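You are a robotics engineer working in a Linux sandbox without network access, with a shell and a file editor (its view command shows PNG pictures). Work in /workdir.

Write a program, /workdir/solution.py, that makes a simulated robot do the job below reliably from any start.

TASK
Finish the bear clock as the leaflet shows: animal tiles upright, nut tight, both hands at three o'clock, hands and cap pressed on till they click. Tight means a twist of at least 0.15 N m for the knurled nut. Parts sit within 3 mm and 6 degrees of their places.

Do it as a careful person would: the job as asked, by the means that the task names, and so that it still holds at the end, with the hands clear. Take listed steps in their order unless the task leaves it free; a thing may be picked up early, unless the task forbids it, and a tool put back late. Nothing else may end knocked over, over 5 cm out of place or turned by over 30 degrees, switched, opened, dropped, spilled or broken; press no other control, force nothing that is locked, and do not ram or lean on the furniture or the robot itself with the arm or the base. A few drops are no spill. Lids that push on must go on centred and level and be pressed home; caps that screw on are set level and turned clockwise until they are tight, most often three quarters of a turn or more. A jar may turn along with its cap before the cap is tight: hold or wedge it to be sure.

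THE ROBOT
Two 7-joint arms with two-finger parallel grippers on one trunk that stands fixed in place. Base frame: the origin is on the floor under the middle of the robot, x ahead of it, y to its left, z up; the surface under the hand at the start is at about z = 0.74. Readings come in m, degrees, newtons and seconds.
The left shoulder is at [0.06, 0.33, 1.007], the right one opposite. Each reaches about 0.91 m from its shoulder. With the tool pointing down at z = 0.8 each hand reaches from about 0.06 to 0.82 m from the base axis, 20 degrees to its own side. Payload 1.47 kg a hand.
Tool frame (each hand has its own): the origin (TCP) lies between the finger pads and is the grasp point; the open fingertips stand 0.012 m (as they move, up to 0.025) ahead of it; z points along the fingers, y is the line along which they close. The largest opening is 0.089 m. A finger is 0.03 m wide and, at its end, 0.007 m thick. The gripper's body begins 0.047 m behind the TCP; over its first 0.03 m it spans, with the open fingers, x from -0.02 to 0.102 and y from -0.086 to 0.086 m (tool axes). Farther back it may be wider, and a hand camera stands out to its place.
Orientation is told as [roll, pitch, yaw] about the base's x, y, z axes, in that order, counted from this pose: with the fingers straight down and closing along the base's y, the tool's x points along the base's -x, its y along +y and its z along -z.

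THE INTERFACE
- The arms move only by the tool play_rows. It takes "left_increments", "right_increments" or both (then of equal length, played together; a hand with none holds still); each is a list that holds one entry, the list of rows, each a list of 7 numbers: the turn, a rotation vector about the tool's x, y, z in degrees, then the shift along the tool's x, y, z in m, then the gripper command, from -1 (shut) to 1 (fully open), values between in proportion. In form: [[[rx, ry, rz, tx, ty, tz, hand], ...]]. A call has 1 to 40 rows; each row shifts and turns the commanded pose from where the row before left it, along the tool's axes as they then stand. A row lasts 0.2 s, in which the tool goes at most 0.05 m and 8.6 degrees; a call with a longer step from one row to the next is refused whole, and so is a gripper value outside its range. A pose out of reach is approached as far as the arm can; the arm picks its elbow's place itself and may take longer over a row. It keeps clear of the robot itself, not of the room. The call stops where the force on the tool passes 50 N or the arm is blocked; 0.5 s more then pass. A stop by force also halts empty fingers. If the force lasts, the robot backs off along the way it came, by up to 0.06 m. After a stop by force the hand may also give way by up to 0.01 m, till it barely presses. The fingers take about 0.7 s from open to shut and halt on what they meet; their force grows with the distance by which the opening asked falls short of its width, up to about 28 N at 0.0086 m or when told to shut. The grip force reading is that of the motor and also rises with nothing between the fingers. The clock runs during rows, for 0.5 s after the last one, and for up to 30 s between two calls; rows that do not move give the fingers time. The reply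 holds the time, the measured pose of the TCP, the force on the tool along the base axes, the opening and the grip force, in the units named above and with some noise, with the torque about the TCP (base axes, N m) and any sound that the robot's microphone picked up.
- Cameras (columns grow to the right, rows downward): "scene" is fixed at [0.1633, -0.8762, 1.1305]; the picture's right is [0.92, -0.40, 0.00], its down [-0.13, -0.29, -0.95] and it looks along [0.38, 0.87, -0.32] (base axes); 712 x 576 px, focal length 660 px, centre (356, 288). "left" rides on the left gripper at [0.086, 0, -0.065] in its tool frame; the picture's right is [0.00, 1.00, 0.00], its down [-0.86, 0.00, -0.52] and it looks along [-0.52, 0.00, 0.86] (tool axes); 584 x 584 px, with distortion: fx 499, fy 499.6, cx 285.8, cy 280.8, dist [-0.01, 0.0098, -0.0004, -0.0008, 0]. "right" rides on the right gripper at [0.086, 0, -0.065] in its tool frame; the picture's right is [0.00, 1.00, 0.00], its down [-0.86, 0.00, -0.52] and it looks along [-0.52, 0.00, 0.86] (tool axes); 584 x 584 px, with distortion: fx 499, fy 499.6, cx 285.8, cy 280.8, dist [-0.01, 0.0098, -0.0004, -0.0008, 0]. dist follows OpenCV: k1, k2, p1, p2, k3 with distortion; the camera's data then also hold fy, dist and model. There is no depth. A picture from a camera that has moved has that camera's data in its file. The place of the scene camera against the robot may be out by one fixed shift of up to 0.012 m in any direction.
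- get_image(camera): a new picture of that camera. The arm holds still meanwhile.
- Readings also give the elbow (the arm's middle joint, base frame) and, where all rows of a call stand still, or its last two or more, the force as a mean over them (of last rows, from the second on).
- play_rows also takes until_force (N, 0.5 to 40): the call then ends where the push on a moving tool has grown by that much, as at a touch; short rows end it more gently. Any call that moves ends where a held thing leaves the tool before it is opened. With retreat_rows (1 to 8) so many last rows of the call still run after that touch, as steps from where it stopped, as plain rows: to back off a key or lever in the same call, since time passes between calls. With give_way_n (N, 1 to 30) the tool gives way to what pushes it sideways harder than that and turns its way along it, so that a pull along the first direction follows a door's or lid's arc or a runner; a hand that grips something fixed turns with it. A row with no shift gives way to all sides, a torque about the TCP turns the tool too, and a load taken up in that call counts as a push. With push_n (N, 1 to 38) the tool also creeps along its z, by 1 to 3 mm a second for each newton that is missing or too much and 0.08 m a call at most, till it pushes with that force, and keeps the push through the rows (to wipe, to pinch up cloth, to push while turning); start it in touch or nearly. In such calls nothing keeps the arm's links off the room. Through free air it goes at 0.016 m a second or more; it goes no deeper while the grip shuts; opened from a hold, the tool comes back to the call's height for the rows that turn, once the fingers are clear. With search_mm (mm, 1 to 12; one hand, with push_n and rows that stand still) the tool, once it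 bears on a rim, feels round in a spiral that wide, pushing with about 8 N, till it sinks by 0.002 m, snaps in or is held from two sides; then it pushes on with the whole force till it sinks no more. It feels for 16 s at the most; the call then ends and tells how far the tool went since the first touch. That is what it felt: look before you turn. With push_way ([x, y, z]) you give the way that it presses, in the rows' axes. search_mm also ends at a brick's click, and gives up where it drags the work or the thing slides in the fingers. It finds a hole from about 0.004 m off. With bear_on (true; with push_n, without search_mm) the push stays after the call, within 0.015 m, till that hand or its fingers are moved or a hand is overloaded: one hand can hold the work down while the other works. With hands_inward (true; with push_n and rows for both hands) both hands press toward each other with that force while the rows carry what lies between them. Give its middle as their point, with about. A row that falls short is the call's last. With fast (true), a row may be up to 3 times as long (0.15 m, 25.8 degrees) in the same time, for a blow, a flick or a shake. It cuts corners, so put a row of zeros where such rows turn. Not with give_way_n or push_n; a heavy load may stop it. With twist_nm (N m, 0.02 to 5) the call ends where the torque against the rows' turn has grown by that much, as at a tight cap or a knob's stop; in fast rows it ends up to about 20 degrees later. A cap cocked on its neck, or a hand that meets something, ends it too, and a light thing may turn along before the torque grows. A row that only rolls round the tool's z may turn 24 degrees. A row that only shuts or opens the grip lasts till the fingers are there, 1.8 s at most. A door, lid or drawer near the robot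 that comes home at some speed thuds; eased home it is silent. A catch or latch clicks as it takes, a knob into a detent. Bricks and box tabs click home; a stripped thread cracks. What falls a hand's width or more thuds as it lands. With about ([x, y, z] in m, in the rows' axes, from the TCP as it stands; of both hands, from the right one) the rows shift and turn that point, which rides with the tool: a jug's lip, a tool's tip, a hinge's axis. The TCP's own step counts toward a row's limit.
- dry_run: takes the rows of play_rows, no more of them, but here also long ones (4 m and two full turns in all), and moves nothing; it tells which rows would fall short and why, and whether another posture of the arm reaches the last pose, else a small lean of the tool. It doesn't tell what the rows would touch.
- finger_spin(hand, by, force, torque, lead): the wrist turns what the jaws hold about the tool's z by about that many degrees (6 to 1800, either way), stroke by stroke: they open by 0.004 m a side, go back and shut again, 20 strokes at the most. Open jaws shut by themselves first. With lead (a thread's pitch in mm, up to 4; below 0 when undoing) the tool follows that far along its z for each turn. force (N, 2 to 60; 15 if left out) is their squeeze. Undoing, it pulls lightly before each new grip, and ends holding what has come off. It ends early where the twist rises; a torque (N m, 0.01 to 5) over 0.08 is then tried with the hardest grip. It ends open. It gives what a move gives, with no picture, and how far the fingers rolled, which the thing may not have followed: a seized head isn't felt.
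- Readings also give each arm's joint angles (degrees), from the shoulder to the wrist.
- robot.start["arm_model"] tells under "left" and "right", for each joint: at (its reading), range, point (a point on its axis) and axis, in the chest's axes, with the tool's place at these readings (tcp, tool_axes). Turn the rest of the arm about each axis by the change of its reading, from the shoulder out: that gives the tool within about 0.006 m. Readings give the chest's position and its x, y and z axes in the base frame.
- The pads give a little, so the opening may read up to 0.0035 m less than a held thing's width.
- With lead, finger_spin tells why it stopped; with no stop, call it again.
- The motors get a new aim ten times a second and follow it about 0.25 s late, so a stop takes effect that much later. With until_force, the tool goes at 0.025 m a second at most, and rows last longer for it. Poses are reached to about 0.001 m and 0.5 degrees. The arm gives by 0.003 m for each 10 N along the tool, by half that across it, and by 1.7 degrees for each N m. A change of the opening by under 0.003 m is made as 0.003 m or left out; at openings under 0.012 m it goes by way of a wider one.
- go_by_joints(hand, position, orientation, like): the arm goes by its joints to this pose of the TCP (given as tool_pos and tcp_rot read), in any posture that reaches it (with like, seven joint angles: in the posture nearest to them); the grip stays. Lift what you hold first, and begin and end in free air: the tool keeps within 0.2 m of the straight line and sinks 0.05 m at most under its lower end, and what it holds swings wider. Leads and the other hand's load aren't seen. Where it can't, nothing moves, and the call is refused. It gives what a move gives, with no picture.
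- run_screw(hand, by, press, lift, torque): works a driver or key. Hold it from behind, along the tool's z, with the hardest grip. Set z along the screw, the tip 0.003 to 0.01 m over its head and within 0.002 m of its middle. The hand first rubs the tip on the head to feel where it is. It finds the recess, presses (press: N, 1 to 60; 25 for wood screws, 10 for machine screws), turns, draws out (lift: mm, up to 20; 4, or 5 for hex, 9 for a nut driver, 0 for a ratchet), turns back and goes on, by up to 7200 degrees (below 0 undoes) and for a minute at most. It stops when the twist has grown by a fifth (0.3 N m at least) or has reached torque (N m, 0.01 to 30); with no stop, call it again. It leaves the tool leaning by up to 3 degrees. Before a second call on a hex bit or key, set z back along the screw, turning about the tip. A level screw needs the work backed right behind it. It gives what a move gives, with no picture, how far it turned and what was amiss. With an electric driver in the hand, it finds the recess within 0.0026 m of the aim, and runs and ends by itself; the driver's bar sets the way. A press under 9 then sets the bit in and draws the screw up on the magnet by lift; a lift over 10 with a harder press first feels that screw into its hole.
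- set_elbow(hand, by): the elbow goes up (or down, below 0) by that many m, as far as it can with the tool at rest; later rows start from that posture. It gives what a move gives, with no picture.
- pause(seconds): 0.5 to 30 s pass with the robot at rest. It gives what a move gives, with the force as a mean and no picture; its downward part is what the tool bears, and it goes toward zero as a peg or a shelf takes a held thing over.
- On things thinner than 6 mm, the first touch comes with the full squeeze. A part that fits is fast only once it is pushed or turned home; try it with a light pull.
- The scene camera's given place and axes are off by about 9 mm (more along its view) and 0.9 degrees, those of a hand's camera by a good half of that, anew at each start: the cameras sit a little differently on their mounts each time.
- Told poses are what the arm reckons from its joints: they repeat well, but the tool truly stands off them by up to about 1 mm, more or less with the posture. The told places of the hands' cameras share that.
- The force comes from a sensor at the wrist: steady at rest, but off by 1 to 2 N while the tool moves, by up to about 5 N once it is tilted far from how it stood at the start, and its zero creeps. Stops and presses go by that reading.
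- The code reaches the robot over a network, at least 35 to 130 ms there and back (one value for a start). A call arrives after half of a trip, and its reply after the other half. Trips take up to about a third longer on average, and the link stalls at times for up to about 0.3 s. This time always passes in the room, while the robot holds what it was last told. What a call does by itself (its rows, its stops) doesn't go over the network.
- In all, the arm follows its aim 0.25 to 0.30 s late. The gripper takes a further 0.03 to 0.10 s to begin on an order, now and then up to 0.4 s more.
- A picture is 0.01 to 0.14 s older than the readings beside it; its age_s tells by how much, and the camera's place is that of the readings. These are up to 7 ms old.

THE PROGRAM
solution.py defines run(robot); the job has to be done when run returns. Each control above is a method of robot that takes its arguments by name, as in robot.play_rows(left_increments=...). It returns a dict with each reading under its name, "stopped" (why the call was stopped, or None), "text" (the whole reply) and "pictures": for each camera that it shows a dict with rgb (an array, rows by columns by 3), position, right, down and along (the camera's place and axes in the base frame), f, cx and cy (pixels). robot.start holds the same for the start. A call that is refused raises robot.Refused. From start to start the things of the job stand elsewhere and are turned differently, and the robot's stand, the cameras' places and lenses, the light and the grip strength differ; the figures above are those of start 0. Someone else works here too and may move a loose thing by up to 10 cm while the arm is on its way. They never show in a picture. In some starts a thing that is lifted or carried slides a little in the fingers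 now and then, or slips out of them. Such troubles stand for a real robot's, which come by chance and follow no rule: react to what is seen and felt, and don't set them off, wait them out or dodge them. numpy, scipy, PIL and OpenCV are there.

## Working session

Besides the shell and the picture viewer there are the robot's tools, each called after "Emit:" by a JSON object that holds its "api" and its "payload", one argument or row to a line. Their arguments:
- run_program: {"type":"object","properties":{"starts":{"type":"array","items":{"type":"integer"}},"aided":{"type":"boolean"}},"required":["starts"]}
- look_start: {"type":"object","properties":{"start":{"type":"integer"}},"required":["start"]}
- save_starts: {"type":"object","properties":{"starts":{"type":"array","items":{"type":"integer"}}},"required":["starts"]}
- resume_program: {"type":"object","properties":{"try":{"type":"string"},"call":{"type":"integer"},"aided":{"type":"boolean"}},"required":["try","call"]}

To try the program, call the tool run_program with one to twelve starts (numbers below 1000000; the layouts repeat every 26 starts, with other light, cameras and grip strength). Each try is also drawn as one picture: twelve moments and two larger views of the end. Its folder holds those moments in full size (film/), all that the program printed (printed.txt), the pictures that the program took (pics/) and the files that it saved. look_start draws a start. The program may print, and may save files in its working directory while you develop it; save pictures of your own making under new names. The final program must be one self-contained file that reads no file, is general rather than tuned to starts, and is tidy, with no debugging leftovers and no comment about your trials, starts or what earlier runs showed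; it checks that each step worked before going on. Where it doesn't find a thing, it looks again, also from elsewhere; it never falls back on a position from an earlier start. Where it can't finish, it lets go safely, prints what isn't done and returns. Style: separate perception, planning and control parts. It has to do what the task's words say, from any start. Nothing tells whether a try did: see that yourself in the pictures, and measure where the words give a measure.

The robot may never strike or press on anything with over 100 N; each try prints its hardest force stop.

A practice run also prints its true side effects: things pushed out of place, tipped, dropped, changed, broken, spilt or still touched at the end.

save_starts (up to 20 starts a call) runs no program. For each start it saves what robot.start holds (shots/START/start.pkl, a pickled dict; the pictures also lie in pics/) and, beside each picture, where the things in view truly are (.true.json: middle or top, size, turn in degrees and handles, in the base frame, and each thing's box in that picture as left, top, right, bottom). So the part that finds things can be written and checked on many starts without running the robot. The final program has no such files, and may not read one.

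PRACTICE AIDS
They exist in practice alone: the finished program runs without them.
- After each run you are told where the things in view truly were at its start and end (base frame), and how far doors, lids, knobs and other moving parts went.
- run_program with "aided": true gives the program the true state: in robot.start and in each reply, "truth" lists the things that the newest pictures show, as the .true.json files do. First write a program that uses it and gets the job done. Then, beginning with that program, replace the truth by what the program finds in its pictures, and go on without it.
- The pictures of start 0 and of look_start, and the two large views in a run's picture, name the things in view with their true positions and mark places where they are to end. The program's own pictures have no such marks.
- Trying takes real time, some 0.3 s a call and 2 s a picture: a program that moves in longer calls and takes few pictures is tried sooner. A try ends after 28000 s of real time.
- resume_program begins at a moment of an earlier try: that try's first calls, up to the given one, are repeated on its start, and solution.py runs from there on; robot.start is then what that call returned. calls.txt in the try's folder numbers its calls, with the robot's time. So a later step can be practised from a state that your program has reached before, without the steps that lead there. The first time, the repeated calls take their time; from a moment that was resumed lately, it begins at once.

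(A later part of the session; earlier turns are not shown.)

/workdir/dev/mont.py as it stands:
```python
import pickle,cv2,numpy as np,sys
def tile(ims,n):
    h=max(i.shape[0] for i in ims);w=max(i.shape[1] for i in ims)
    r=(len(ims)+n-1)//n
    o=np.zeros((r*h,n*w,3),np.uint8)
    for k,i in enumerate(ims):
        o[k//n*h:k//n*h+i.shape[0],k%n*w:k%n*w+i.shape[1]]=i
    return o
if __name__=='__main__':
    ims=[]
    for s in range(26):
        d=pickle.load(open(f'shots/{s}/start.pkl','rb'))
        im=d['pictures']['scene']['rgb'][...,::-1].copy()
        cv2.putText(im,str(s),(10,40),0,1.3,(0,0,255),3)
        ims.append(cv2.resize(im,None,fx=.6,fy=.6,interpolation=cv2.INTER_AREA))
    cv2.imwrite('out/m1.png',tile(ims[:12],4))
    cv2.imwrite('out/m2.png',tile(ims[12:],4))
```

View /workdir/out/m1.png

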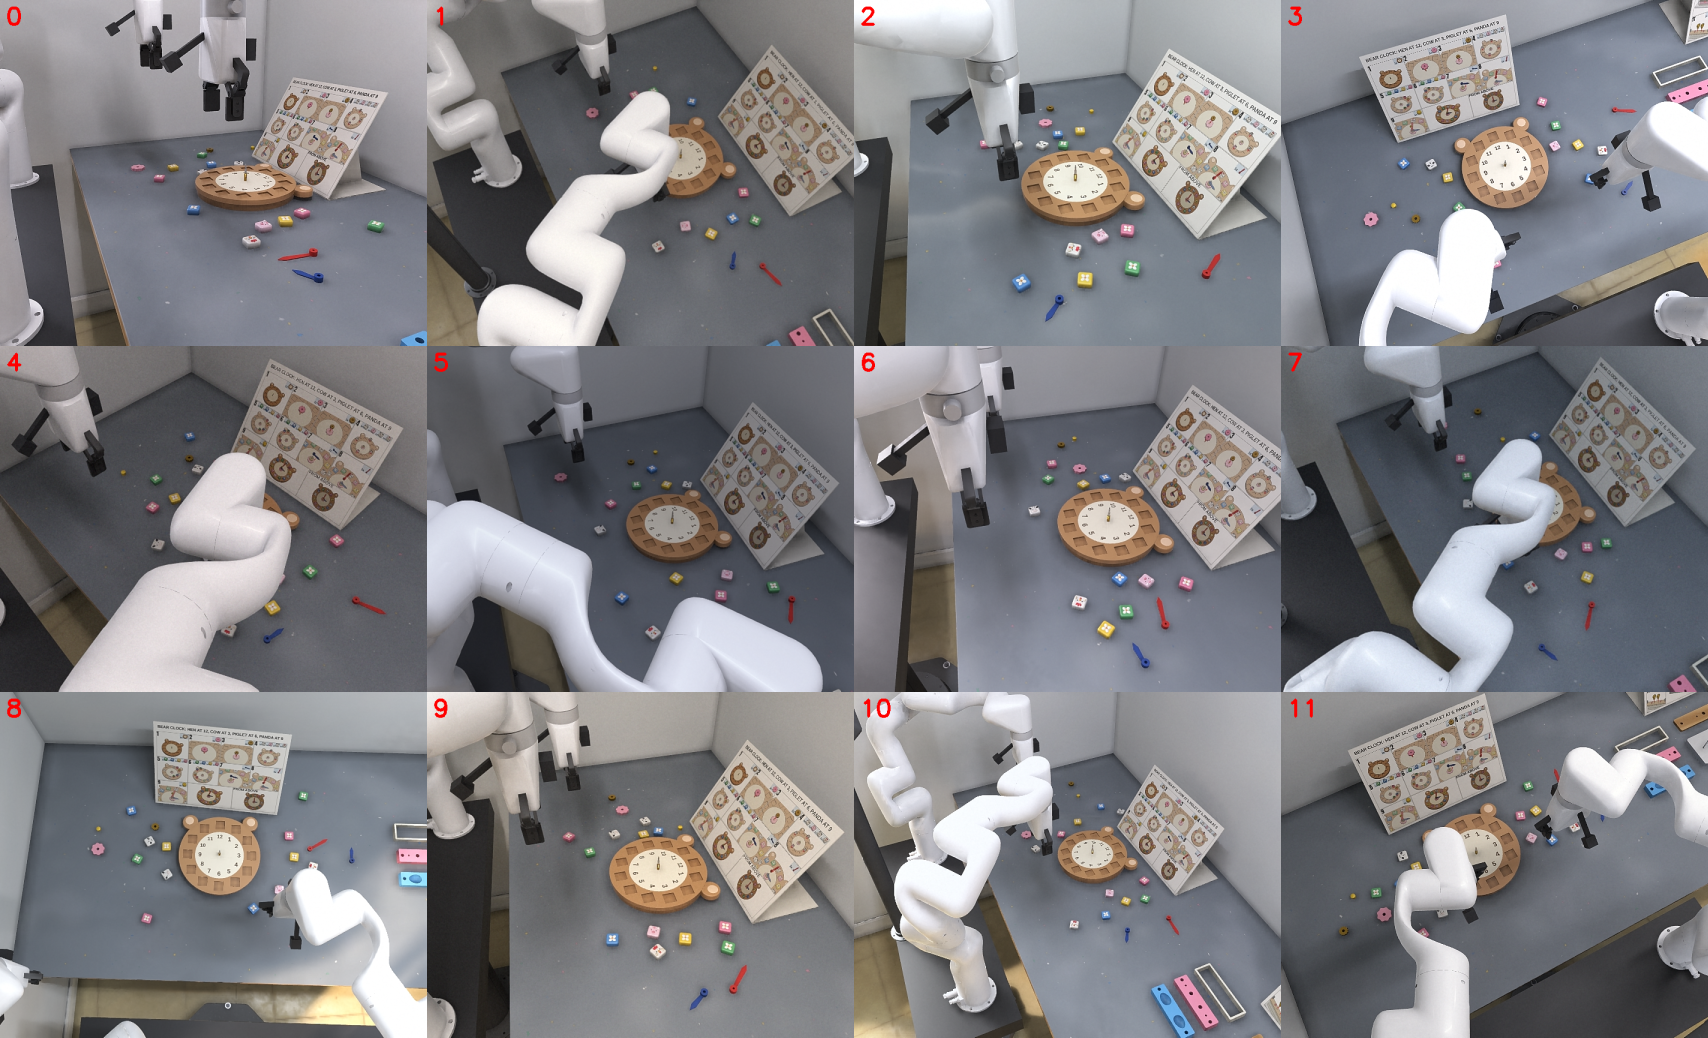

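```bash
cd /workdir; cat > dev/stats.py <<'E'
import pickle,json,numpy as np,glob
for s in range(26):
    d=pickle.load(open(f'shots/{s}/start.pkl','rb'))
    T={}
    for c in ['scene','left','right']:
        for t in json.load(open(f'shots/{s}/pics/000_{c}.true.json'))['things']:
            T[(t['name'],tuple(t['centre']))]=t
    print(s,'L',d['left_tool_pos'],d['left_tcp_rot'],'R',d['right_tool_pos'],d['right_tcp_rot'],d['chest position'],d['chest axes'][0], len(T))
    print('   ',d['left_joint angles'],d['right_joint angles'], d['pictures']['left']['f'],d['pictures']['left']['rgb'].shape,d['pictures']['right']['f'])
    print('   ',' '.join(f"{k[0].split()[0]}({k[1][0]:.2f},{k[1][1]:.2f})" for k in T))
names={}
for f in glob.glob('shots/*/pics/*.true.json'):
    for t in json.load(open(f))['things']:
        names.setdefault(t['name'],[]).append(t)
for n,l in names.items():
    c=np.array([t['centre'] for t in l]);print(n,len(l),c.min(0),c.max(0),set(tuple(t['size']) for t in l),set(k for t in l for k in t))
E
python3 dev/stats.py
```

```text
0 L [0.4316, 0.1673, 1.0709] [0.0, 0.0, 0.0] R [0.4527, -0.2381, 1.0144] [-0.1, 0.0, 0.0] [0.0001, 0.0, 1.007] [1.0, 0.0004, 0.0] 16
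    [39.5, -14.7, -13.7, 114.7, -3.5, 79.6, -153.1] [92.6, -40.1, -61.7, 121.7, -35.0, 81.8, -136.5] 499.0 (584, 584, 3) 499.0
    cow(0.57,0.17) flower(0.46,-0.07) flower(0.44,0.18) hen(0.51,-0.26) flower(0.51,0.26) piglet(0.56,-0.21) flower(0.64,0.35) flower(0.62,-0.20) panda(0.71,0.20) flower(0.68,-0.18) flower(0.63,0.24) flower(0.79,-0.30) rosette(0.41,0.30) knurled(0.69,0.40) short(0.55,-0.39) long(0.57,-0.33)
1 L [0.3895, 0.2504, 1.0885] [0.0, -0.2, 0.1] R [0.3836, -0.0785, 1.0584] [0.0, 0.0, 0.0] [0.0, 0.0001, 1.007] [1.0, 0.0, 0.0] 16
    [82.9, -45.9, -44.4, 120.5, -30.3, 95.0, -134.2] [43.5, -13.5, -5.0, 116.0, -1.2, 77.4, -141.1] 499.0 (584, 584, 3) 499.0
    cow(0.48,0.32) flower(0.63,-0.14) flower(0.57,0.42) hen(0.39,-0.12) flower(0.56,0.32) piglet(0.49,-0.10) flower(0.64,0.41) flower(0.55,-0.15) panda(0.65,0.35) flower(0.70,-0.08) flower(0.73,0.31) flower(0.68,-0.17) rosette(0.41,0.42) short(0.56,-0.25) long(0.64,-0.33) centre(0.69,0.51)
2 L [0.4562, 0.277, 1.0234] [0.1, 0.1, 0.1] R [0.4453, -0.1256, 1.0048] [0.0, 0.0, 0.0] [0.0002, 0.0, 1.0068] [1.0, 0.0, 0.0] 16
    [68.8, -26.4, -51.2, 122.4, -21.0, 75.9, -153.8] [42.0, -7.9, -13.3, 119.0, -1.9, 68.6, -150.5] 499.0 (584, 584, 3) 499.0
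    cow(0.53,0.29) flower(0.44,-0.19) flower(0.44,0.33) hen(0.57,-0.14) flower(0.73,0.31) piglet(0.63,-0.12) flower(0.66,0.25) flower(0.56,-0.22) panda(0.60,0.27) flower(0.70,-0.12) flower(0.66,0.31) flower(0.67,-0.22) rosette(0.64,0.40) knurled(0.68,0.48) short(0.49,-0.26) long(0.83,-0.26)
3 L [0.3713, 0.1228, 1.0979] [-0.1, 0.1, 0.1] R [0.4334, -0.235, 1.0474] [0.0, 0.0, 0.0] [0.0001, 0.0002, 1.0069] [1.0, 0.0004, 0.0] 16
    [60.8, -21.7, -21.6, 115.2, -7.7, 85.1, -138.7] [92.3, -43.3, -56.1, 119.7, -34.7, 88.4, -133.8] 499.0 (584, 584, 3) 499.0
    cow(0.50,0.13) flower(0.50,-0.28) flower(0.37,0.09) hen(0.57,-0.35) flower(0.67,0.14) piglet(0.64,-0.22) flower(0.56,0.14) flower(0.62,-0.29) panda(0.73,0.17) flower(0.80,-0.24) flower(0.76,0.25) flower(0.71,-0.25) rosette(0.63,0.40) knurled(0.58,0.27) short(0.44,-0.37) long(0.68,-0.49)
4 L [0.3956, 0.2397, 1.0999] [0.0, 0.1, 0.0] R [0.4479, -0.1142, 1.0004] [0.0, 0.1, 0.1] [-0.0002, 0.0001, 1.007] [1.0, 0.0, 0.0] 16
    [60.2, -31.3, -32.6, 118.5, -16.3, 88.7, -148.1] [29.7, -6.0, -0.6, 118.0, 0.0, 68.0, -151.0] 499.0 (584, 584, 3) 499.0
    cow(0.49,0.20) flower(0.47,0.01) flower(0.56,0.31) hen(0.46,-0.10) flower(0.63,0.29) piglet(0.65,-0.08) flower(0.64,0.39) flower(0.57,-0.13) panda(0.76,0.33) flower(0.84,-0.12) flower(0.84,0.46) flower(0.72,-0.13) rosette(0.82,0.30) knurled(0.77,0.39) short(0.53,-0.17) long(0.74,-0.28)
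5 L [0.4488, 0.2081, 0.9939] [-0.1, -0.1, 0.0] R [0.4475, -0.6716, 1.0403] [-0.1, 0.0, 0.0] [-0.0001, -0.0001, 1.007] [1.0, 0.0004, 0.0] 16
    [80.3, -24.2, -54.9, 125.2, -20.8, 70.4, -144.9] [-27.3, 7.5, -15.2, 96.2, 1.9, 76.6, 137.2] 499.0 (584, 584, 3) 499.0
    cow(0.48,0.12) flower(0.46,-0.13) flower(0.55,0.23) hen(0.50,-0.26) flower(0.75,0.25) piglet(0.75,-0.16) flower(0.66,0.29) flower(0.62,-0.12) panda(0.81,0.23) flower(0.70,-0.21) flower(0.74,0.35) flower(0.84,-0.24) rosette(0.43,0.42) knurled(0.68,0.42) short(0.71,-0.35) long(0.85,-0.31)
6 L [0.4285, 0.2459, 1.0178] [0.0, 0.0, 0.0] R [0.3773, -0.1077, 1.0958] [-0.1, 0.0, -0.1] [0.0001, -0.0001, 1.0069] [1.0, 0.0, 0.0] 16
    [33.1, -20.3, -17.6, 127.9, -6.3, 71.7, -161.4] [51.0, -17.8, -13.1, 113.4, -4.0, 84.1, -141.0] 499.0 (584, 584, 3) 499.0
    cow(0.50,0.21) flower(0.66,-0.06) flower(0.60,0.42) hen(0.55,-0.10) flower(0.67,0.29) piglet(0.71,-0.08) flower(0.57,0.34) flower(0.58,-0.18) panda(0.80,0.30) flower(0.80,-0.11) flower(0.74,0.31) flower(0.64,-0.15) rosette(0.68,0.38) knurled(0.65,0.52) short(0.64,-0.24) long(0.72,-0.17)
7 L [0.4471, 0.1208, 1.0356] [0.0, 0.0, 0.0] R [0.4854, -0.2244, 1.0015] [-0.1, -0.1, -0.1] [-0.0, 0.0001, 1.0071] [1.0, 0.0, 0.0] 16
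    [41.0, -7.7, -11.8, 113.9, -1.7, 73.7, -150.2] [99.4, -32.6, -71.1, 117.3, -31.8, 76.7, -140.2] 499.0 (584, 584, 3) 499.0
    cow(0.51,0.07) flower(0.51,-0.16) flower(0.57,0.24) hen(0.53,-0.26) flower(0.65,0.14) piglet(0.66,-0.21) flower(0.56,0.17) flower(0.68,-0.31) panda(0.73,0.13) flower(0.74,-0.23) flower(0.84,0.21) flower(0.79,-0.24) rosette(0.59,0.41) knurled(0.73,0.41) short(0.47,-0.43) long(0.62,-0.40)
8 L [0.2581, 0.5468, 1.0623] [0.0, 0.0, 0.0] R [0.4461, -0.1241, 1.0417] [0.0, 0.0, 0.0] [-0.0001, -0.0001, 1.0069] [1.0, 0.0, 0.0] 16
    [-44.1, -36.5, -2.5, 133.4, -1.5, 83.0, 134.1] [42.8, -8.4, -13.7, 113.5, -2.1, 74.7, -150.2] 499.0 (584, 584, 3) 499.0
    cow(0.62,0.23) flower(0.51,-0.06) flower(0.47,0.28) hen(0.66,-0.25) flower(0.71,0.24) piglet(0.58,-0.14) flower(0.67,0.33) flower(0.69,-0.19) panda(0.73,0.29) flower(0.76,-0.17) flower(0.84,0.36) flower(0.91,-0.23) rosette(0.70,0.46) knurled(0.78,0.28) short(0.70,-0.39) long(0.74,-0.27)
9 L [0.4447, 0.1287, 0.9918] [0.0, 0.0, 0.1] R [0.3546, -0.166, 1.0914] [0.0, 0.0, 0.0] [0.0001, -0.0, 1.0071] [1.0, 0.0, 0.0] 16
    [43.5, -7.9, -15.1, 121.2, -2.3, 66.5, -150.5] [63.3, -30.8, -25.0, 121.9, -12.5, 86.6, -137.7] 499.0 (584, 584, 3) 499.0
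    cow(0.55,0.15) flower(0.47,-0.22) flower(0.41,0.18) hen(0.56,-0.28) flower(0.64,0.13) piglet(0.57,-0.22) flower(0.46,0.09) flower(0.64,-0.26) panda(0.66,0.20) flower(0.74,-0.25) flower(0.69,0.14) flower(0.73,-0.31) rosette(0.60,0.28) knurled(0.58,0.35) short(0.62,-0.41) long(0.72,-0.38)
10 L [0.4531, 0.2599, 1.0678] [0.0, 0.0, 0.1] R [0.375, -0.1135, 1.0776] [0.0, 0.0, 0.0] [0.0, -0.0001, 1.0069] [1.0, 0.0004, 0.0] 16
    [67.1, -24.4, -46.2, 115.8, -17.5, 82.0, -153.9] [47.8, -19.2, -11.0, 117.7, -3.6, 81.1, -142.0] 499.0 (584, 584, 3) 499.0
    cow(0.45,0.19) flower(0.56,-0.22) flower(0.57,0.23) hen(0.44,-0.21) flower(0.67,0.28) piglet(0.61,-0.14) flower(0.59,0.38) flower(0.65,-0.19) panda(0.86,0.26) flower(0.76,-0.13) flower(0.80,0.33) flower(0.72,-0.21) rosette(0.44,0.29) knurled(0.75,0.53) short(0.58,-0.32) long(0.75,-0.35)
11 L [0.4214, 0.1907, 1.0412] [0.1, 0.0, -0.2] R [0.4467, -0.1209, 1.0513] [0.0, 0.0, 0.0] [-0.0001, 0.0001, 1.007] [1.0, 0.0, 0.0] 16
    [38.9, -18.5, -15.3, 122.7, -5.1, 75.3, -154.5] [42.9, -8.0, -13.5, 111.6, -1.9, 76.2, -150.0] 499.0 (584, 584, 3) 499.0
    cow(0.47,0.23) flower(0.52,-0.17) flower(0.44,0.31) hen(0.53,-0.26) flower(0.63,0.24) piglet(0.56,-0.12) flower(0.62,0.38) flower(0.63,-0.18) panda(0.69,0.26) flower(0.64,-0.13) flower(0.61,0.30) flower(0.72,-0.20) rosette(0.54,0.38) knurled(0.55,0.51) short(0.53,-0.37) long(0.71,-0.31)
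12 L [0.3883, 0.252, 1.0748] [0.1, -0.1, -0.1] R [0.4356, -0.1554, 1.0646] [-0.1, -0.2, 0.2] [0.0001, -0.0, 1.007] [1.0, 0.0004, 0.0] 16
    [34.8, -28.9, -16.2, 125.2, -7.9, 82.7, -158.6] [85.8, -22.2, -50.6, 113.8, -17.3, 81.1, -140.0] 499.0 (584, 584, 3) 499.0
    cow(0.58,0.25) flower(0.46,-0.09) flower(0.41,0.23) hen(0.56,-0.12) flower(0.74,0.23) piglet(0.61,-0.15) flower(0.52,0.40) flower(0.62,-0.23) panda(0.63,0.26) flower(0.69,-0.14) flower(0.73,0.29) flower(0.76,-0.23) rosette(0.89,0.36) knurled(0.61,0.51) short(0.56,-0.21) long(0.60,-0.41)
13 L [0.4358, 0.1559, 0.9917] [-0.1, -0.1, 0.1] R [0.3896, -0.2494, 1.0796] [0.0, 0.0, 0.1] [0.0, -0.0001, 1.0069] [1.0, 0.0004, 0.0] 16
    [39.3, -11.8, -13.5, 125.1, -3.0, 66.3, -152.6] [75.3, -41.4, -41.8, 122.5, -26.2, 90.7, -139.1] 499.0 (584, 584, 3) 499.0
    cow(0.60,0.09) flower(0.55,-0.26) flower(0.51,0.14) hen(0.62,-0.32) flower(0.72,0.08) piglet(0.76,-0.28) flower(0.60,0.19) flower(0.55,-0.39) panda(0.67,0.14) flower(0.81,-0.27) flower(0.70,0.23) flower(0.79,-0.37) rosette(0.51,0.26) knurled(0.69,0.37) short(0.70,-0.38) long(0.63,-0.45)
14 L [0.5667, 0.2339, 0.9979] [0.0, 0.0, 0.1] R [0.4373, -0.1499, 1.0064] [0.0, 0.0, 0.1] [-0.0001, 0.0, 1.007] [1.0, 0.0004, 0.0] 16
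    [122.5, -38.4, -91.1, 100.0, -38.9, 81.4, -142.0] [83.4, -19.0, -51.5, 121.9, -15.6, 70.9, -141.4] 499.0 (584, 584, 3) 499.0
    cow(0.48,0.13) flower(0.44,-0.08) flower(0.45,0.24) hen(0.48,-0.26) flower(0.57,0.16) piglet(0.54,-0.23) flower(0.61,0.25) flower(0.63,-0.28) panda(0.64,0.15) flower(0.69,-0.21) flower(0.72,0.15) flower(0.75,-0.30) rosette(0.63,0.40) knurled(0.70,0.28) short(0.49,-0.39) long(0.56,-0.38)
15 L [0.3994, 0.2333, 1.0728] [0.1, 0.0, 0.0] R [0.4265, -0.1791, 1.0041] [0.0, 0.1, 0.1] [-0.0, 0.0001, 1.0071] [1.0, 0.0004, 0.0] 16
    [36.1, -25.5, -15.8, 123.1, -6.9, 81.7, -157.3] [82.0, -26.2, -51.0, 125.8, -21.0, 72.7, -139.5] 499.0 (584, 584, 3) 499.0
    cow(0.42,0.15) flower(0.46,-0.09) flower(0.43,0.28) hen(0.47,-0.16) flower(0.64,0.30) piglet(0.75,-0.12) flower(0.56,0.33) flower(0.57,-0.15) panda(0.57,0.26) flower(0.69,-0.16) flower(0.77,0.24) flower(0.76,-0.29) rosette(0.75,0.48) knurled(0.60,0.44) short(0.53,-0.26) long(0.71,-0.29)
16 L [0.4004, 0.2319, 1.0635] [0.0, 0.0, 0.0] R [0.4424, -0.1373, 1.062] [0.0, -0.1, -0.1] [0.0002, -0.0, 1.007] [1.0, 0.0004, 0.0] 16
    [36.3, -25.5, -16.0, 124.5, -6.9, 80.1, -157.1] [83.4, -16.5, -49.3, 111.8, -12.7, 79.2, -142.2] 499.0 (584, 584, 3) 499.0
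    cow(0.41,0.14) flower(0.35,-0.06) flower(0.52,0.39) hen(0.49,-0.13) flower(0.48,0.25) piglet(0.64,-0.21) flower(0.58,0.28) flower(0.58,-0.15) panda(0.64,0.29) flower(0.69,-0.15) flower(0.73,0.23) flower(0.79,-0.20) rosette(0.41,0.29) knurled(0.63,0.47) short(0.55,-0.42) long(0.72,-0.28)
17 L [0.4344, 0.1608, 1.0229] [0.0, 0.0, 0.1] R [0.4305, -0.1703, 1.0399] [0.0, 0.0, 0.0] [-0.0, 0.0, 1.0072] [1.0, 0.0004, 0.0] 16
    [39.6, -13.4, -13.8, 121.3, -3.3, 71.8, -152.7] [82.5, -24.5, -49.4, 119.5, -18.8, 77.7, -140.0] 499.0 (584, 584, 3) 499.0
    cow(0.52,0.17) flower(0.50,-0.25) flower(0.43,0.24) hen(0.57,-0.37) flower(0.57,0.13) piglet(0.64,-0.22) flower(0.56,0.23) flower(0.67,-0.28) panda(0.62,0.21) flower(0.78,-0.27) flower(0.71,0.18) flower(0.89,-0.25) rosette(0.79,0.40) knurled(0.56,0.28) short(0.52,-0.47) long(0.69,-0.46)
18 L [0.4308, 0.1697, 1.0102] [0.0, -0.1, 0.0] R [0.4148, -0.2054, 1.0483] [0.0, -0.1, 0.1] [0.0001, -0.0, 1.007] [1.0, 0.0004, 0.0] 16
    [39.1, -14.6, -14.2, 124.5, -3.8, 69.6, -153.4] [80.1, -33.1, -47.0, 122.6, -23.8, 81.9, -138.5] 499.0 (584, 584, 3) 499.0
    cow(0.40,0.10) flower(0.45,-0.10) flower(0.53,0.23) hen(0.42,-0.30) flower(0.68,0.14) piglet(0.59,-0.23) flower(0.62,0.14) flower(0.66,-0.28) panda(0.75,0.13) flower(0.66,-0.22) flower(0.72,0.24) flower(0.76,-0.26) rosette(0.79,0.36) knurled(0.65,0.34) short(0.60,-0.33) long(0.63,-0.42)
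19 L [0.3784, 0.1009, 1.0873] [0.0, 0.0, 0.0] R [0.3924, -0.2447, 1.1003] [-0.1, -0.1, -0.1] [-0.0001, -0.0001, 1.0069] [1.0, 0.0004, 0.0] 16
    [43.3, -16.8, -6.3, 114.3, -1.8, 82.4, -142.5] [76.4, -39.6, -41.4, 118.3, -25.1, 93.2, -139.1] 499.0 (584, 584, 3) 499.0
    cow(0.65,0.11) flower(0.55,-0.28) flower(0.60,0.10) hen(0.54,-0.36) flower(0.79,0.18) piglet(0.69,-0.28) flower(0.57,0.16) flower(0.64,-0.35) panda(0.72,0.18) flower(0.77,-0.27) flower(0.91,0.21) flower(0.84,-0.33) rosette(0.51,0.20) knurled(0.71,0.33) short(0.48,-0.43) long(0.67,-0.48)
20 L [0.2944, 0.5073, 0.998] [0.0, 0.1, 0.0] R [0.3885, -0.251, 1.0968] [0.0, 0.0, 0.1] [-0.0, 0.0001, 1.0069] [1.0, 0.0004, 0.0] 16
    [-43.1, -36.6, 4.9, 143.9, 3.0, 72.7, 139.9] [75.7, -41.1, -41.0, 119.7, -25.6, 93.3, -139.2] 499.0 (584, 584, 3) 499.0
    cow(0.42,0.11) flower(0.50,-0.22) flower(0.66,0.25) hen(0.47,-0.32) flower(0.70,0.13) piglet(0.56,-0.28) flower(0.68,0.19) flower(0.59,-0.22) panda(0.75,0.21) flower(0.69,-0.24) flower(0.83,0.23) flower(0.68,-0.32) rosette(0.57,0.25) knurled(0.54,0.32) short(0.52,-0.39) long(0.65,-0.37)
21 L [0.4447, 0.1274, 1.0181] [0.0, 0.0, 0.0] R [0.4759, -0.2203, 1.0044] [0.0, -0.1, 0.0] [-0.0, -0.0, 1.0071] [1.0, 0.0004, 0.0] 16
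    [49.7, -8.8, -20.6, 117.5, -3.3, 70.9, -149.5] [99.3, -35.5, -68.8, 118.3, -33.6, 78.4, -137.6] 499.0 (584, 584, 3) 499.0
    cow(0.46,0.13) flower(0.54,-0.19) flower(0.51,0.23) hen(0.53,-0.26) flower(0.56,0.21) piglet(0.63,-0.17) flower(0.62,0.26) flower(0.60,-0.23) panda(0.71,0.23) flower(0.76,-0.16) flower(0.59,0.32) flower(0.78,-0.28) rosette(0.81,0.24) knurled(0.49,0.42) short(0.43,-0.29) long(0.57,-0.34)
22 L [0.4351, 0.1571, 1.0502] [0.0, 0.0, 0.0] R [0.3727, -0.1195, 1.0772] [0.0, 0.0, 0.0] [0.0, 0.0, 1.007] [1.0, 0.0004, 0.0] 16
    [40.1, -13.3, -13.7, 116.8, -3.2, 76.1, -152.4] [61.6, -21.7, -22.4, 118.5, -8.2, 81.7, -138.3] 499.0 (584, 584, 3) 499.0
    cow(0.49,0.17) flower(0.46,-0.12) flower(0.56,0.21) hen(0.58,-0.17) flower(0.70,0.18) piglet(0.62,-0.22) flower(0.57,0.27) flower(0.67,-0.22) panda(0.77,0.21) flower(0.79,-0.17) flower(0.66,0.28) flower(0.79,-0.29) rosette(0.71,0.39) knurled(0.63,0.37) short(0.43,-0.26) long(0.67,-0.39)
23 L [0.4485, 0.1135, 1.0533] [0.0, 0.0, 0.0] R [0.4224, -0.19, 1.0527] [0.0, 0.0, 0.0] [-0.0, -0.0001, 1.0073] [1.0, 0.0004, 0.0] 16
    [33.2, -6.8, -3.8, 110.2, -0.5, 76.6, -150.5] [82.1, -29.6, -48.2, 119.8, -21.9, 81.5, -138.7] 499.0 (584, 584, 3) 499.0
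    cow(0.57,0.12) flower(0.57,-0.21) flower(0.53,0.20) hen(0.46,-0.33) flower(0.80,0.15) piglet(0.65,-0.25) flower(0.63,0.16) flower(0.59,-0.34) panda(0.74,0.15) flower(0.74,-0.26) flower(0.77,0.25) flower(0.80,-0.32) rosette(0.67,0.29) knurled(0.83,0.38) short(0.58,-0.45) long(0.67,-0.45)
24 L [0.4569, 0.0742, 1.0008] [0.0, 0.0, 0.1] R [0.386, -0.2559, 1.1005] [0.0, -0.1, 0.0] [-0.0, -0.0, 1.007] [1.0, 0.0004, 0.0] 16
    [27.2, -0.7, 5.6, 112.1, 0.0, 68.6, -147.2] [75.1, -41.9, -40.5, 119.5, -25.8, 94.2, -139.3] 499.0 (584, 584, 3) 499.0
    cow(0.39,0.02) flower(0.43,-0.26) flower(0.51,0.10) hen(0.56,-0.29) flower(0.63,0.08) piglet(0.61,-0.27) flower(0.58,0.21) flower(0.50,-0.28) panda(0.64,0.15) flower(0.72,-0.30) flower(0.73,0.12) flower(0.66,-0.30) rosette(0.43,0.24) knurled(0.51,0.23) short(0.62,-0.43) long(0.71,-0.44)
25 L [0.403, 0.2265, 1.0793] [0.0, 0.1, 0.1] R [0.3626, -0.1488, 1.0991] [0.0, 0.0, 0.0] [-0.0001, 0.0, 1.0071] [1.0, 0.0004, 0.0] 16
    [36.3, -24.3, -15.4, 121.1, -6.2, 82.5, -156.9] [57.7, -26.0, -20.3, 118.4, -8.8, 86.2, -140.1] 499.0 (584, 584, 3) 499.0
    cow(0.53,0.20) flower(0.52,-0.08) flower(0.57,0.31) hen(0.51,-0.19) flower(0.70,0.21) piglet(0.62,-0.22) flower(0.63,0.22) flower(0.66,-0.30) panda(0.77,0.21) flower(0.69,-0.17) flower(0.85,0.31) flower(0.77,-0.18) rosette(0.77,0.34) knurled(0.65,0.43) short(0.51,-0.27) long(0.76,-0.29)
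cow hour tile 78 [0.388 0.024 0.747] [0.651 0.317 0.747] {(0.029, 0.029, 0.014)} {'box', 'name', 'yaw', 'centre', 'size', 'tilt', 'foot_top_z'}
flower tile 624 [ 0.346 -0.394  0.747] [0.913 0.462 0.747] {(0.029, 0.029, 0.014)} {'box', 'name', 'yaw', 'centre', 'size', 'tilt', 'foot_top_z'}
hen hour tile 78 [ 0.389 -0.368  0.747] [ 0.658 -0.097  0.747] {(0.029, 0.029, 0.014)} {'box', 'name', 'yaw', 'centre', 'size', 'tilt', 'foot_top_z'}
piglet hour tile 78 [ 0.49  -0.285  0.747] [ 0.761 -0.084  0.747] {(0.029, 0.029, 0.014)} {'box', 'name', 'yaw', 'centre', 'size', 'tilt', 'foot_top_z'}
panda hour tile 78 [0.567 0.132 0.747] [0.862 0.353 0.747] {(0.029, 0.029, 0.014)} {'box', 'name', 'yaw', 'centre', 'size', 'tilt', 'foot_top_z'}
rosette 78 [0.407 0.201 0.744] [0.894 0.482 0.744] {(0.043, 0.043, 0.009)} {'box', 'name', 'yaw', 'centre', 'size', 'tilt', 'foot_top_z'}
knurled nut 75 [0.491 0.226 0.746] [0.832 0.534 0.746] {(0.025, 0.025, 0.012)} {'box', 'name', 'yaw', 'centre', 'size', 'tilt', 'foot_top_z'}
short clock hand 78 [ 0.435 -0.466  0.745] [ 0.708 -0.175  0.745] {(0.058, 0.016, 0.01)} {'box', 'name', 'yaw', 'centre', 'size', 'tilt', 'foot_top_z'}
long clock hand 78 [ 0.562 -0.486  0.745] [ 0.848 -0.165  0.745] {(0.016, 0.082, 0.01)} {'box', 'name', 'yaw', 'centre', 'size', 'tilt', 'foot_top_z'}
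centre cap 3 [0.693 0.508 0.746] [0.693 0.508 0.746] {(0.014, 0.014, 0.012)} {'box', 'name', 'yaw', 'centre', 'size', 'tilt', 'foot_top_z'}
```

Emit:
{"api": "look_start", "payload": {
  "start": 8
}}

```text
t: 0.0
left_tool_pos: [0.2581, 0.5468, 1.0623]
left_tcp_rot: [0.0, 0.0, 0.0]
left_force: [0.0, 0.0, 0.0]
left_moment: [0.0, 0.0, 0.0]
left_width: 0.0888
left_finger_force: 0.0
left_joint angles: [-44.1, -36.5, -2.5, 133.4, -1.5, 83.0, 134.1]
left_elbow: [-0.0361, 0.24, 1.2738]
right_tool_pos: [0.4461, -0.1241, 1.0417]
right_tcp_rot: [0.0, 0.0, 0.0]
right_force: [0.0, 0.0, 0.0]
right_moment: [0.0, 0.0, 0.0]
right_width: 0.0888
right_finger_force: 0.1
right_joint angles: [42.8, -8.4, -13.7, 113.5, -2.1, 74.7, -150.2]
right_elbow: [0.0739, -0.3339, 1.3041]
chest position: [-0.0001, -0.0001, 1.0069]
chest axes: [[1.0, 0.0, 0.0], [0.0, 1.0, 0.0], [0.0, 0.0, 1.0]]
pictures: runs/003_start8/pics/000_scene.png, runs/003_start8/pics/000_right.png, runs/003_start8/pics/000_left.png
```

```bash
cd /workdir; cat > dev/lib0.py <<'E'
import numpy as np, cv2, pickle, time
from scipy.spatial.transform import Rotation as Rot
R0=np.diag([-1.,1.,-1.])
def rpy2R(r): return Rot.from_euler('xyz',r,degrees=True).as_matrix()@R0
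def Rz(d): return Rot.from_euler('z',d,degrees=True).as_matrix()
def Ry(d): return Rot.from_euler('y',d,degrees=True).as_matrix()
def Rx(d): return Rot.from_euler('x',d,degrees=True).as_matrix()
class Bot:
    def __init__(s,robot):
        s.r=robot; s.last=robot.start; s.grip={'left':1.,'right':1.}
    def pose(s,h): return np.array(s.last[h+'_tool_pos']),rpy2R(s.last[h+'_tcp_rot'])
    def rows(s,h,p,R,step=.045,ang=8,grip=None,start=None):
        p0,Ra=start or s.pose(h); p=np.array(p,float)
        rv=Rot.from_matrix(Ra.T@R).as_rotvec()
        n=max(1,int(np.ceil(max(np.linalg.norm(p-p0)/step,np.degrees(np.linalg.norm(rv))/ang))))
        g=s.grip[h] if grip is None else grip
        out=[]
        for i in range(n):
            Ri=Ra@Rot.from_rotvec(rv*i/n).as_matrix()
            out.append([*np.degrees(rv/n),*(Ri.T@(p-p0)/n),g])
        return [[float(v) for v in r] for r in out]
    def play(s,h,rows,**k):
        for i in range(0,len(rows),40):
            s.last=s.r.play_rows(**{h+'_increments':[rows[i:i+40]]},**k)
        s.grip[h]=rows[-1][6]
        return s.last
    def move(s,h,p,R,step=.045,ang=8,grip=None,**k):
        return s.play(h,s.rows(h,p,R,step,ang,grip),**k)
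    def show(s,h,tag=''):
        l=s.last
        print(tag,l['t'],l[h+'_tool_pos'],l[h+'_tcp_rot'],'F',l[h+'_force'],'M',l[h+'_moment'],'w',l[h+'_width'],l[h+'_finger_force'],'J',l[h+'_joint angles'],l['stopped'])
E
cat > dev/e1.py <<'E'
def run(robot):
    b=Bot(robot)
    t=time.time()
    r=b.move('right',[0.55,-0.3,1.0],Rz(10)@R0); b.show('right'); print(time.time()-t, r.keys(), r['pictures'].keys() if 'pictures' in r else None); print(r['text'])
    r=b.move('left',[0.66,0.06,1.03],Ry(-20)@R0); b.show('left')
    r=robot.get_image(camera='left'); print(r.keys()); print(r['text'])
    b.move('left',[0.72,0.12,1.0],Ry(-20)@R0); b.show('left'); robot.get_image(camera='left')
    b.move('left',[0.72,-0.04,1.0],Ry(-20)@R0); b.show('left'); robot.get_image(camera='left')
    b.move('left',[0.68,0.10,0.92],Ry(-20)@R0); b.show('left'); robot.get_image(camera='left')
    b.move('left',[0.68,-0.04,0.92],Ry(-20)@R0); b.show('left'); robot.get_image(camera='left')
    b.move('left',[0.56,0.02,0.93],R0); b.show('left'); robot.get_image(camera='left')
    b.move('left',[0.58,0.02,0.85],R0); b.show('left'); robot.get_image(camera='left')
    b.move('left',[0.52,0.02,0.82],Ry(-25)@R0); b.show('left'); robot.get_image(camera='left')
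    b.move('left',[0.52,0.02,0.9],R0)
    b.move('left',[0.66,0.42,0.84],R0); b.show('left'); robot.get_image(camera='left')
    b.move('right',[0.52,-0.35,0.82],R0); b.show('right'); robot.get_image(camera='right')
    print(time.time()-t)
E
cat dev/lib0.py dev/e1.py > solution.py
```

```text
(no output)
```

Emit:
{"api": "run_program", "payload": {
  "starts": [0],
  "aided": true
}}

```text
start 0: the program ran to its end; ended at 24 s after 22 calls; force stops 0; side effects: none; picture: runs/004_start0/film.png
truly, at the start (base frame, m): cow hour tile middle [0.575, 0.173, 0.747], turned -2.0 degrees; flower tile middle [0.457, -0.069, 0.747], turned -120.0 degrees; flower tile middle [0.442, 0.177, 0.747], turned -118.0 degrees; hen hour tile middle [0.509, -0.258, 0.747], turned -179.0 degrees; flower tile middle [0.508, 0.255, 0.747], turned -86.0 degrees; piglet hour tile middle [0.565, -0.209, 0.747], turned -86.0 degrees; flower tile middle [0.643, 0.35, 0.747], turned -49.0 degrees; flower tile middle [0.622, -0.205, 0.747], turned 162.0 degrees; panda hour tile middle [0.712, 0.205, 0.747], turned -118.0 degrees; flower tile middle [0.681, -0.184, 0.747], turned -75.0 degrees; flower tile middle [0.631, 0.239, 0.747], turned -101.0 degrees; flower tile middle [0.79, -0.303, 0.747], turned -151.0 degrees; rosette middle [0.409, 0.305, 0.744], turned 23.0 degrees; knurled nut middle [0.694, 0.402, 0.746], turned -102.0 degrees; short clock hand middle [0.547, -0.392, 0.745], turned 119.0 degrees; long clock hand middle [0.568, -0.333, 0.745], turned 83.0 degrees
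truly, at the end (base frame, m): cow hour tile middle [0.575, 0.173, 0.747], turned -2.0 degrees; flower tile middle [0.457, -0.069, 0.747], turned -120.0 degrees; flower tile middle [0.442, 0.177, 0.747], turned -118.0 degrees; hen hour tile middle [0.509, -0.258, 0.747], turned -179.0 degrees; flower tile middle [0.508, 0.255, 0.747], turned -86.0 degrees; piglet hour tile middle [0.565, -0.209, 0.747], turned -86.0 degrees; flower tile middle [0.643, 0.35, 0.747], turned -49.0 degrees; flower tile middle [0.622, -0.205, 0.747], turned 162.0 degrees; panda hour tile middle [0.712, 0.205, 0.747], turned -118.0 degrees; flower tile middle [0.681, -0.184, 0.747], turned -75.0 degrees; flower tile middle [0.631, 0.239, 0.747], turned -101.0 degrees; flower tile middle [0.79, -0.303, 0.747], turned -151.0 degrees; rosette middle [0.409, 0.305, 0.744], turned 23.0 degrees; knurled nut middle [0.694, 0.402, 0.746], turned -102.0 degrees; short clock hand middle [0.547, -0.392, 0.745], turned 119.0 degrees; long clock hand middle [0.568, -0.333, 0.745], turned 83.0 degrees
rn about the tool's z of", 'chest position', 'chest axes', 'truth', 'pictures']) dict_keys([])
t: 1.2
left_tool_pos: [0.4315, 0.1674, 1.0708]
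left_tcp_rot: [0.0, 0.0, 0.0]
left_force: [0.1, -0.2, -0.1]
left_moment: [0.04, 0.02, 0.0]
left_width: 0.0889
left_finger_force: 0.1
left_joint angles: [39.5, -14.7, -13.7, 114.8, -3.5, 79.6, -153.1]
left_elbow: [0.0482, 0.3559, 1.303]
right_tool_pos: [0.5503, -0.2998, 1.0002]
right_tcp_rot: [-0.1, 0.1, 10.0]
right_force: [0.4, 0.2, 0.1]
right_moment: [-0.02, 0.05, 0.01]
right_width: 0.0889
right_finger_force: 0.0
right_joint angles: [108.7, -40.1, -84.0, 105.1, -40.4, 82.5, -156.9]
right_elbow: [0.1691, -0.488, 1.2351]
right joints allow a turn about the tool's z of: [360.0, -30.0]
chest position: [0.0001, 0.0001, 1.007]
chest axes: [[1.0, 0.0, 0.0], [0.0, 1.0, -0.0001], [0.0, 0.0001, 1.0]]
 3.3 [0.6602, 0.0594, 1.0292] [0.1, -19.8, 0.1] F [-0.1, 0.2, -0.7] M [-0.03, -0.04, 0.01] w 0.0889 0.1 J [36.8, 22.8, -12.5, 83.5, -4.6, 56.4, -151.9] None
dict_keys(['stopped', 'text', 'taken', 'truth', 'pictures'])
taken
 5.0 [0.7201, 0.1205, 1.0008] [-0.1, -20.1, 0.2] F [-0.2, 0.5, -0.1] M [-0.05, -0.02, -0.01] w 0.0889 0.0 J [28.1, 30.1, -11.9, 77.6, -0.4, 53.7, -160.9] None
 6.7 [0.7202, -0.0391, 1.0009] [0.0, -20.2, -0.1] F [-0.1, 0.9, -0.3] M [-0.08, -0.03, -0.02] w 0.0889 0.0 J [36.3, 53.7, -11.0, 37.8, -1.5, 71.6, -148.7] None
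 9.1 [0.6794, 0.099, 0.9191] [0.1, -19.9, -0.3] F [-0.5, 0.4, -0.3] M [-0.05, -0.07, 0.0] w 0.0889 0.1 J [33.6, 27.6, -13.5, 95.1, -2.1, 39.6, -156.3] None
 10.8 [0.6809, -0.04, 0.9211] [0.1, -20.2, 0.3] F [-0.1, 0.5, -0.1] M [-0.05, -0.03, -0.01] w 0.0889 0.0 J [42.1, 41.9, -12.9, 71.4, -3.5, 50.6, -144.1] None
 12.5 [0.5589, 0.0193, 0.9302] [-0.4, -0.1, -0.4] F [-0.4, 0.1, -0.2] M [-0.01, -0.05, 0.0] w 0.0889 0.1 J [39.6, 24.4, -9.5, 91.1, 4.6, 64.5, -151.4] None
 14.5 [0.5804, 0.0211, 0.8495] [0.3, 0.3, 0.1] F [-0.3, 0.5, -0.1] M [-0.08, -0.03, 0.0] w 0.0889 0.0 J [37.3, 33.3, -8.2, 90.9, 5.2, 56.6, -152.3] None
 16.3 [0.5197, 0.0205, 0.8204] [-0.3, -25.1, 0.0] F [-0.3, 0.3, -0.1] M [-0.04, 0.0, 0.0] w 0.0889 0.1 J [62.4, 21.2, -27.2, 126.8, -22.0, 15.2, -121.2] None
 21.6 [0.6585, 0.4188, 0.8398] [0.1, 0.1, 0.2] F [-0.1, 0.2, -0.2] M [-0.03, -0.01, 0.01] w 0.0889 0.0 J [-32.5, 37.5, 30.5, 91.3, -21.7, 57.2, -175.1] None
 23.4 [0.5197, -0.3489, 0.8203] [0.1, 0.3, 0.4] F [0.0, 0.0, 0.2] M [0.01, 0.02, 0.0] w 0.0889 0.0 J [104.5, -46.3, -100.4, 125.2, -55.2, 59.8, -144.7] None
18.640947818756104
```

```bash
cd /workdir; ls runs/004_start0 runs/004_start0/*/; head -c 1500 runs/004_start0/printed.txt; cat runs/004_start0/calls.txt | head -5
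```

```text
runs/004_start0:
calls.txt
film
film.png
pics
printed.txt
solution.py

runs/004_start0/film/:
00_0s.png
01_0s.png
02_5s.png
03_5s.png
04_11s.png
05_11s.png
06_16s.png
07_16s.png
08_22s.png
09_22s.png
10_24s.png
11_24s.png

runs/004_start0/pics/:
000_left.json
000_left.png
000_right.json
000_right.png
000_scene.json
000_scene.png
003_left.json
003_left.png
005_left.json
005_left.png
008_left.json
008_left.png
010_left.json
010_left.png
013_left.json
013_left.png
015_left.json
015_left.png
017_left.json
017_left.png
020_left.json
020_left.png
024_left.json
024_left.png
026_right.json
026_right.png
 1.2 [0.5503, -0.2998, 1.0002] [-0.1, 0.1, 10.0] F [0.4, 0.2, 0.1] M [-0.02, 0.05, 0.01] w 0.0889 0.0 J [108.7, -40.1, -84.0, 105.1, -40.4, 82.5, -156.9] None
0.6232221126556396 dict_keys(['stopped', 'text', 't', 'left_tool_pos', 'left_tcp_rot', 'left_force', 'left_moment', 'left_width', 'left_finger_force', 'left_joint angles', 'left_elbow', 'right_tool_pos', 'right_tcp_rot', 'right_force', 'right_moment', 'right_width', 'right_finger_force', 'right_joint angles', 'right_elbow', "right joints allow a turn about the tool's z of", 'chest position', 'chest axes', 'truth', 'pictures']) dict_keys([])
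t: 1.2
left_tool_pos: [0.4315, 0.1674, 1.0708]
left_tcp_rot: [0.0, 0.0, 0.0]
left_force: [0.1, -0.2, -0.1]
left_moment: [0.04, 0.02, 0.0]
left_width: 0.0889
left_finger_force: 0.1
left_joint angles: [39.5, -14.7, -13.7, 114.8, -3.5, 79.6, -153.1]
left_elbow: [0.0482, 0.3559, 1.303]
right_tool_pos: [0.5503, -0.2998, 1.0002]
right_tcp_rot: [-0.1, 0.1, 10.0]
right_force: [0.4, 0.2, 0.1]
right_moment: [-0.02, 0.05, 0.01]
right_width: 0.0889
right_finger_force: 0.0
right_joint angles: [108.7, -40.1, -84.0, 105.1, -40.4, 82.5, -156.9]
right_elbow: [0.1691, -0.488, 1.2351]
right joints allow a turn about the tool's z of: [360.0, -30.0]
chest position: [0.0001, 0.0001, 1.007]
chest axes: [[1.0, 0.0, 0.0], [0.0, 1.0, -0.0001], [0.0, 0.0001, 1.0]]
 3.3 [0.6602, 0.0594, 1.0292] [0.1, -19.8, 0.1] F [-0.1, 0.2, -0.7] M [-0.03, -0.04, 0.01] w 0.0889 0.1 J [36.8, 22.8, -12.5, 83.5, -4.6, 56.4, -1511 1.2 s play_rows
2 3.3 s play_rows
3 3.5 s get_image
4 5.0 s play_rows
5 5.2 s get_image
```

View /workdir/runs/004_start0/pics/003_left.png

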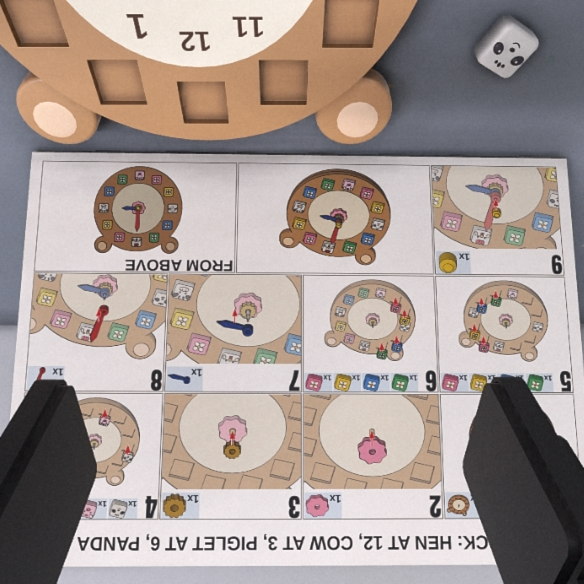

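```bash
cd /workdir; cat > dev/m.py <<'E'
import sys,cv2,numpy as np
sys.path.insert(0,'/workdir/dev')
from mont import tile
# m.py out cols scale rot files...
out,n,sc,rot=sys.argv[1],int(sys.argv[2]),float(sys.argv[3]),int(sys.argv[4])
ims=[]
for f in sys.argv[5:]:
    im=cv2.imread(f)
    if rot: im=cv2.rotate(im,cv2.ROTATE_180)
    im=cv2.resize(im,None,fx=sc,fy=sc,interpolation=cv2.INTER_AREA if sc<1 else cv2.INTER_CUBIC)
    cv2.putText(im,f.split('/')[-1][:-4],(5,15),0,.5,(0,0,255),1)
    ims.append(im)
cv2.imwrite(out,tile(ims,n))
E
P=runs/004_start0/pics; python3 dev/m.py out/a.png 2 1.5 1 $P/005_left.png $P/008_left.png $P/010_left.png $P/013_left.png;  python3 dev/m.py out/b.png 3 1 1 $P/015_left.png $P/017_left.png $P/020_left.png $P/024_left.png $P/026_right.png
```

```text
(no output)
```

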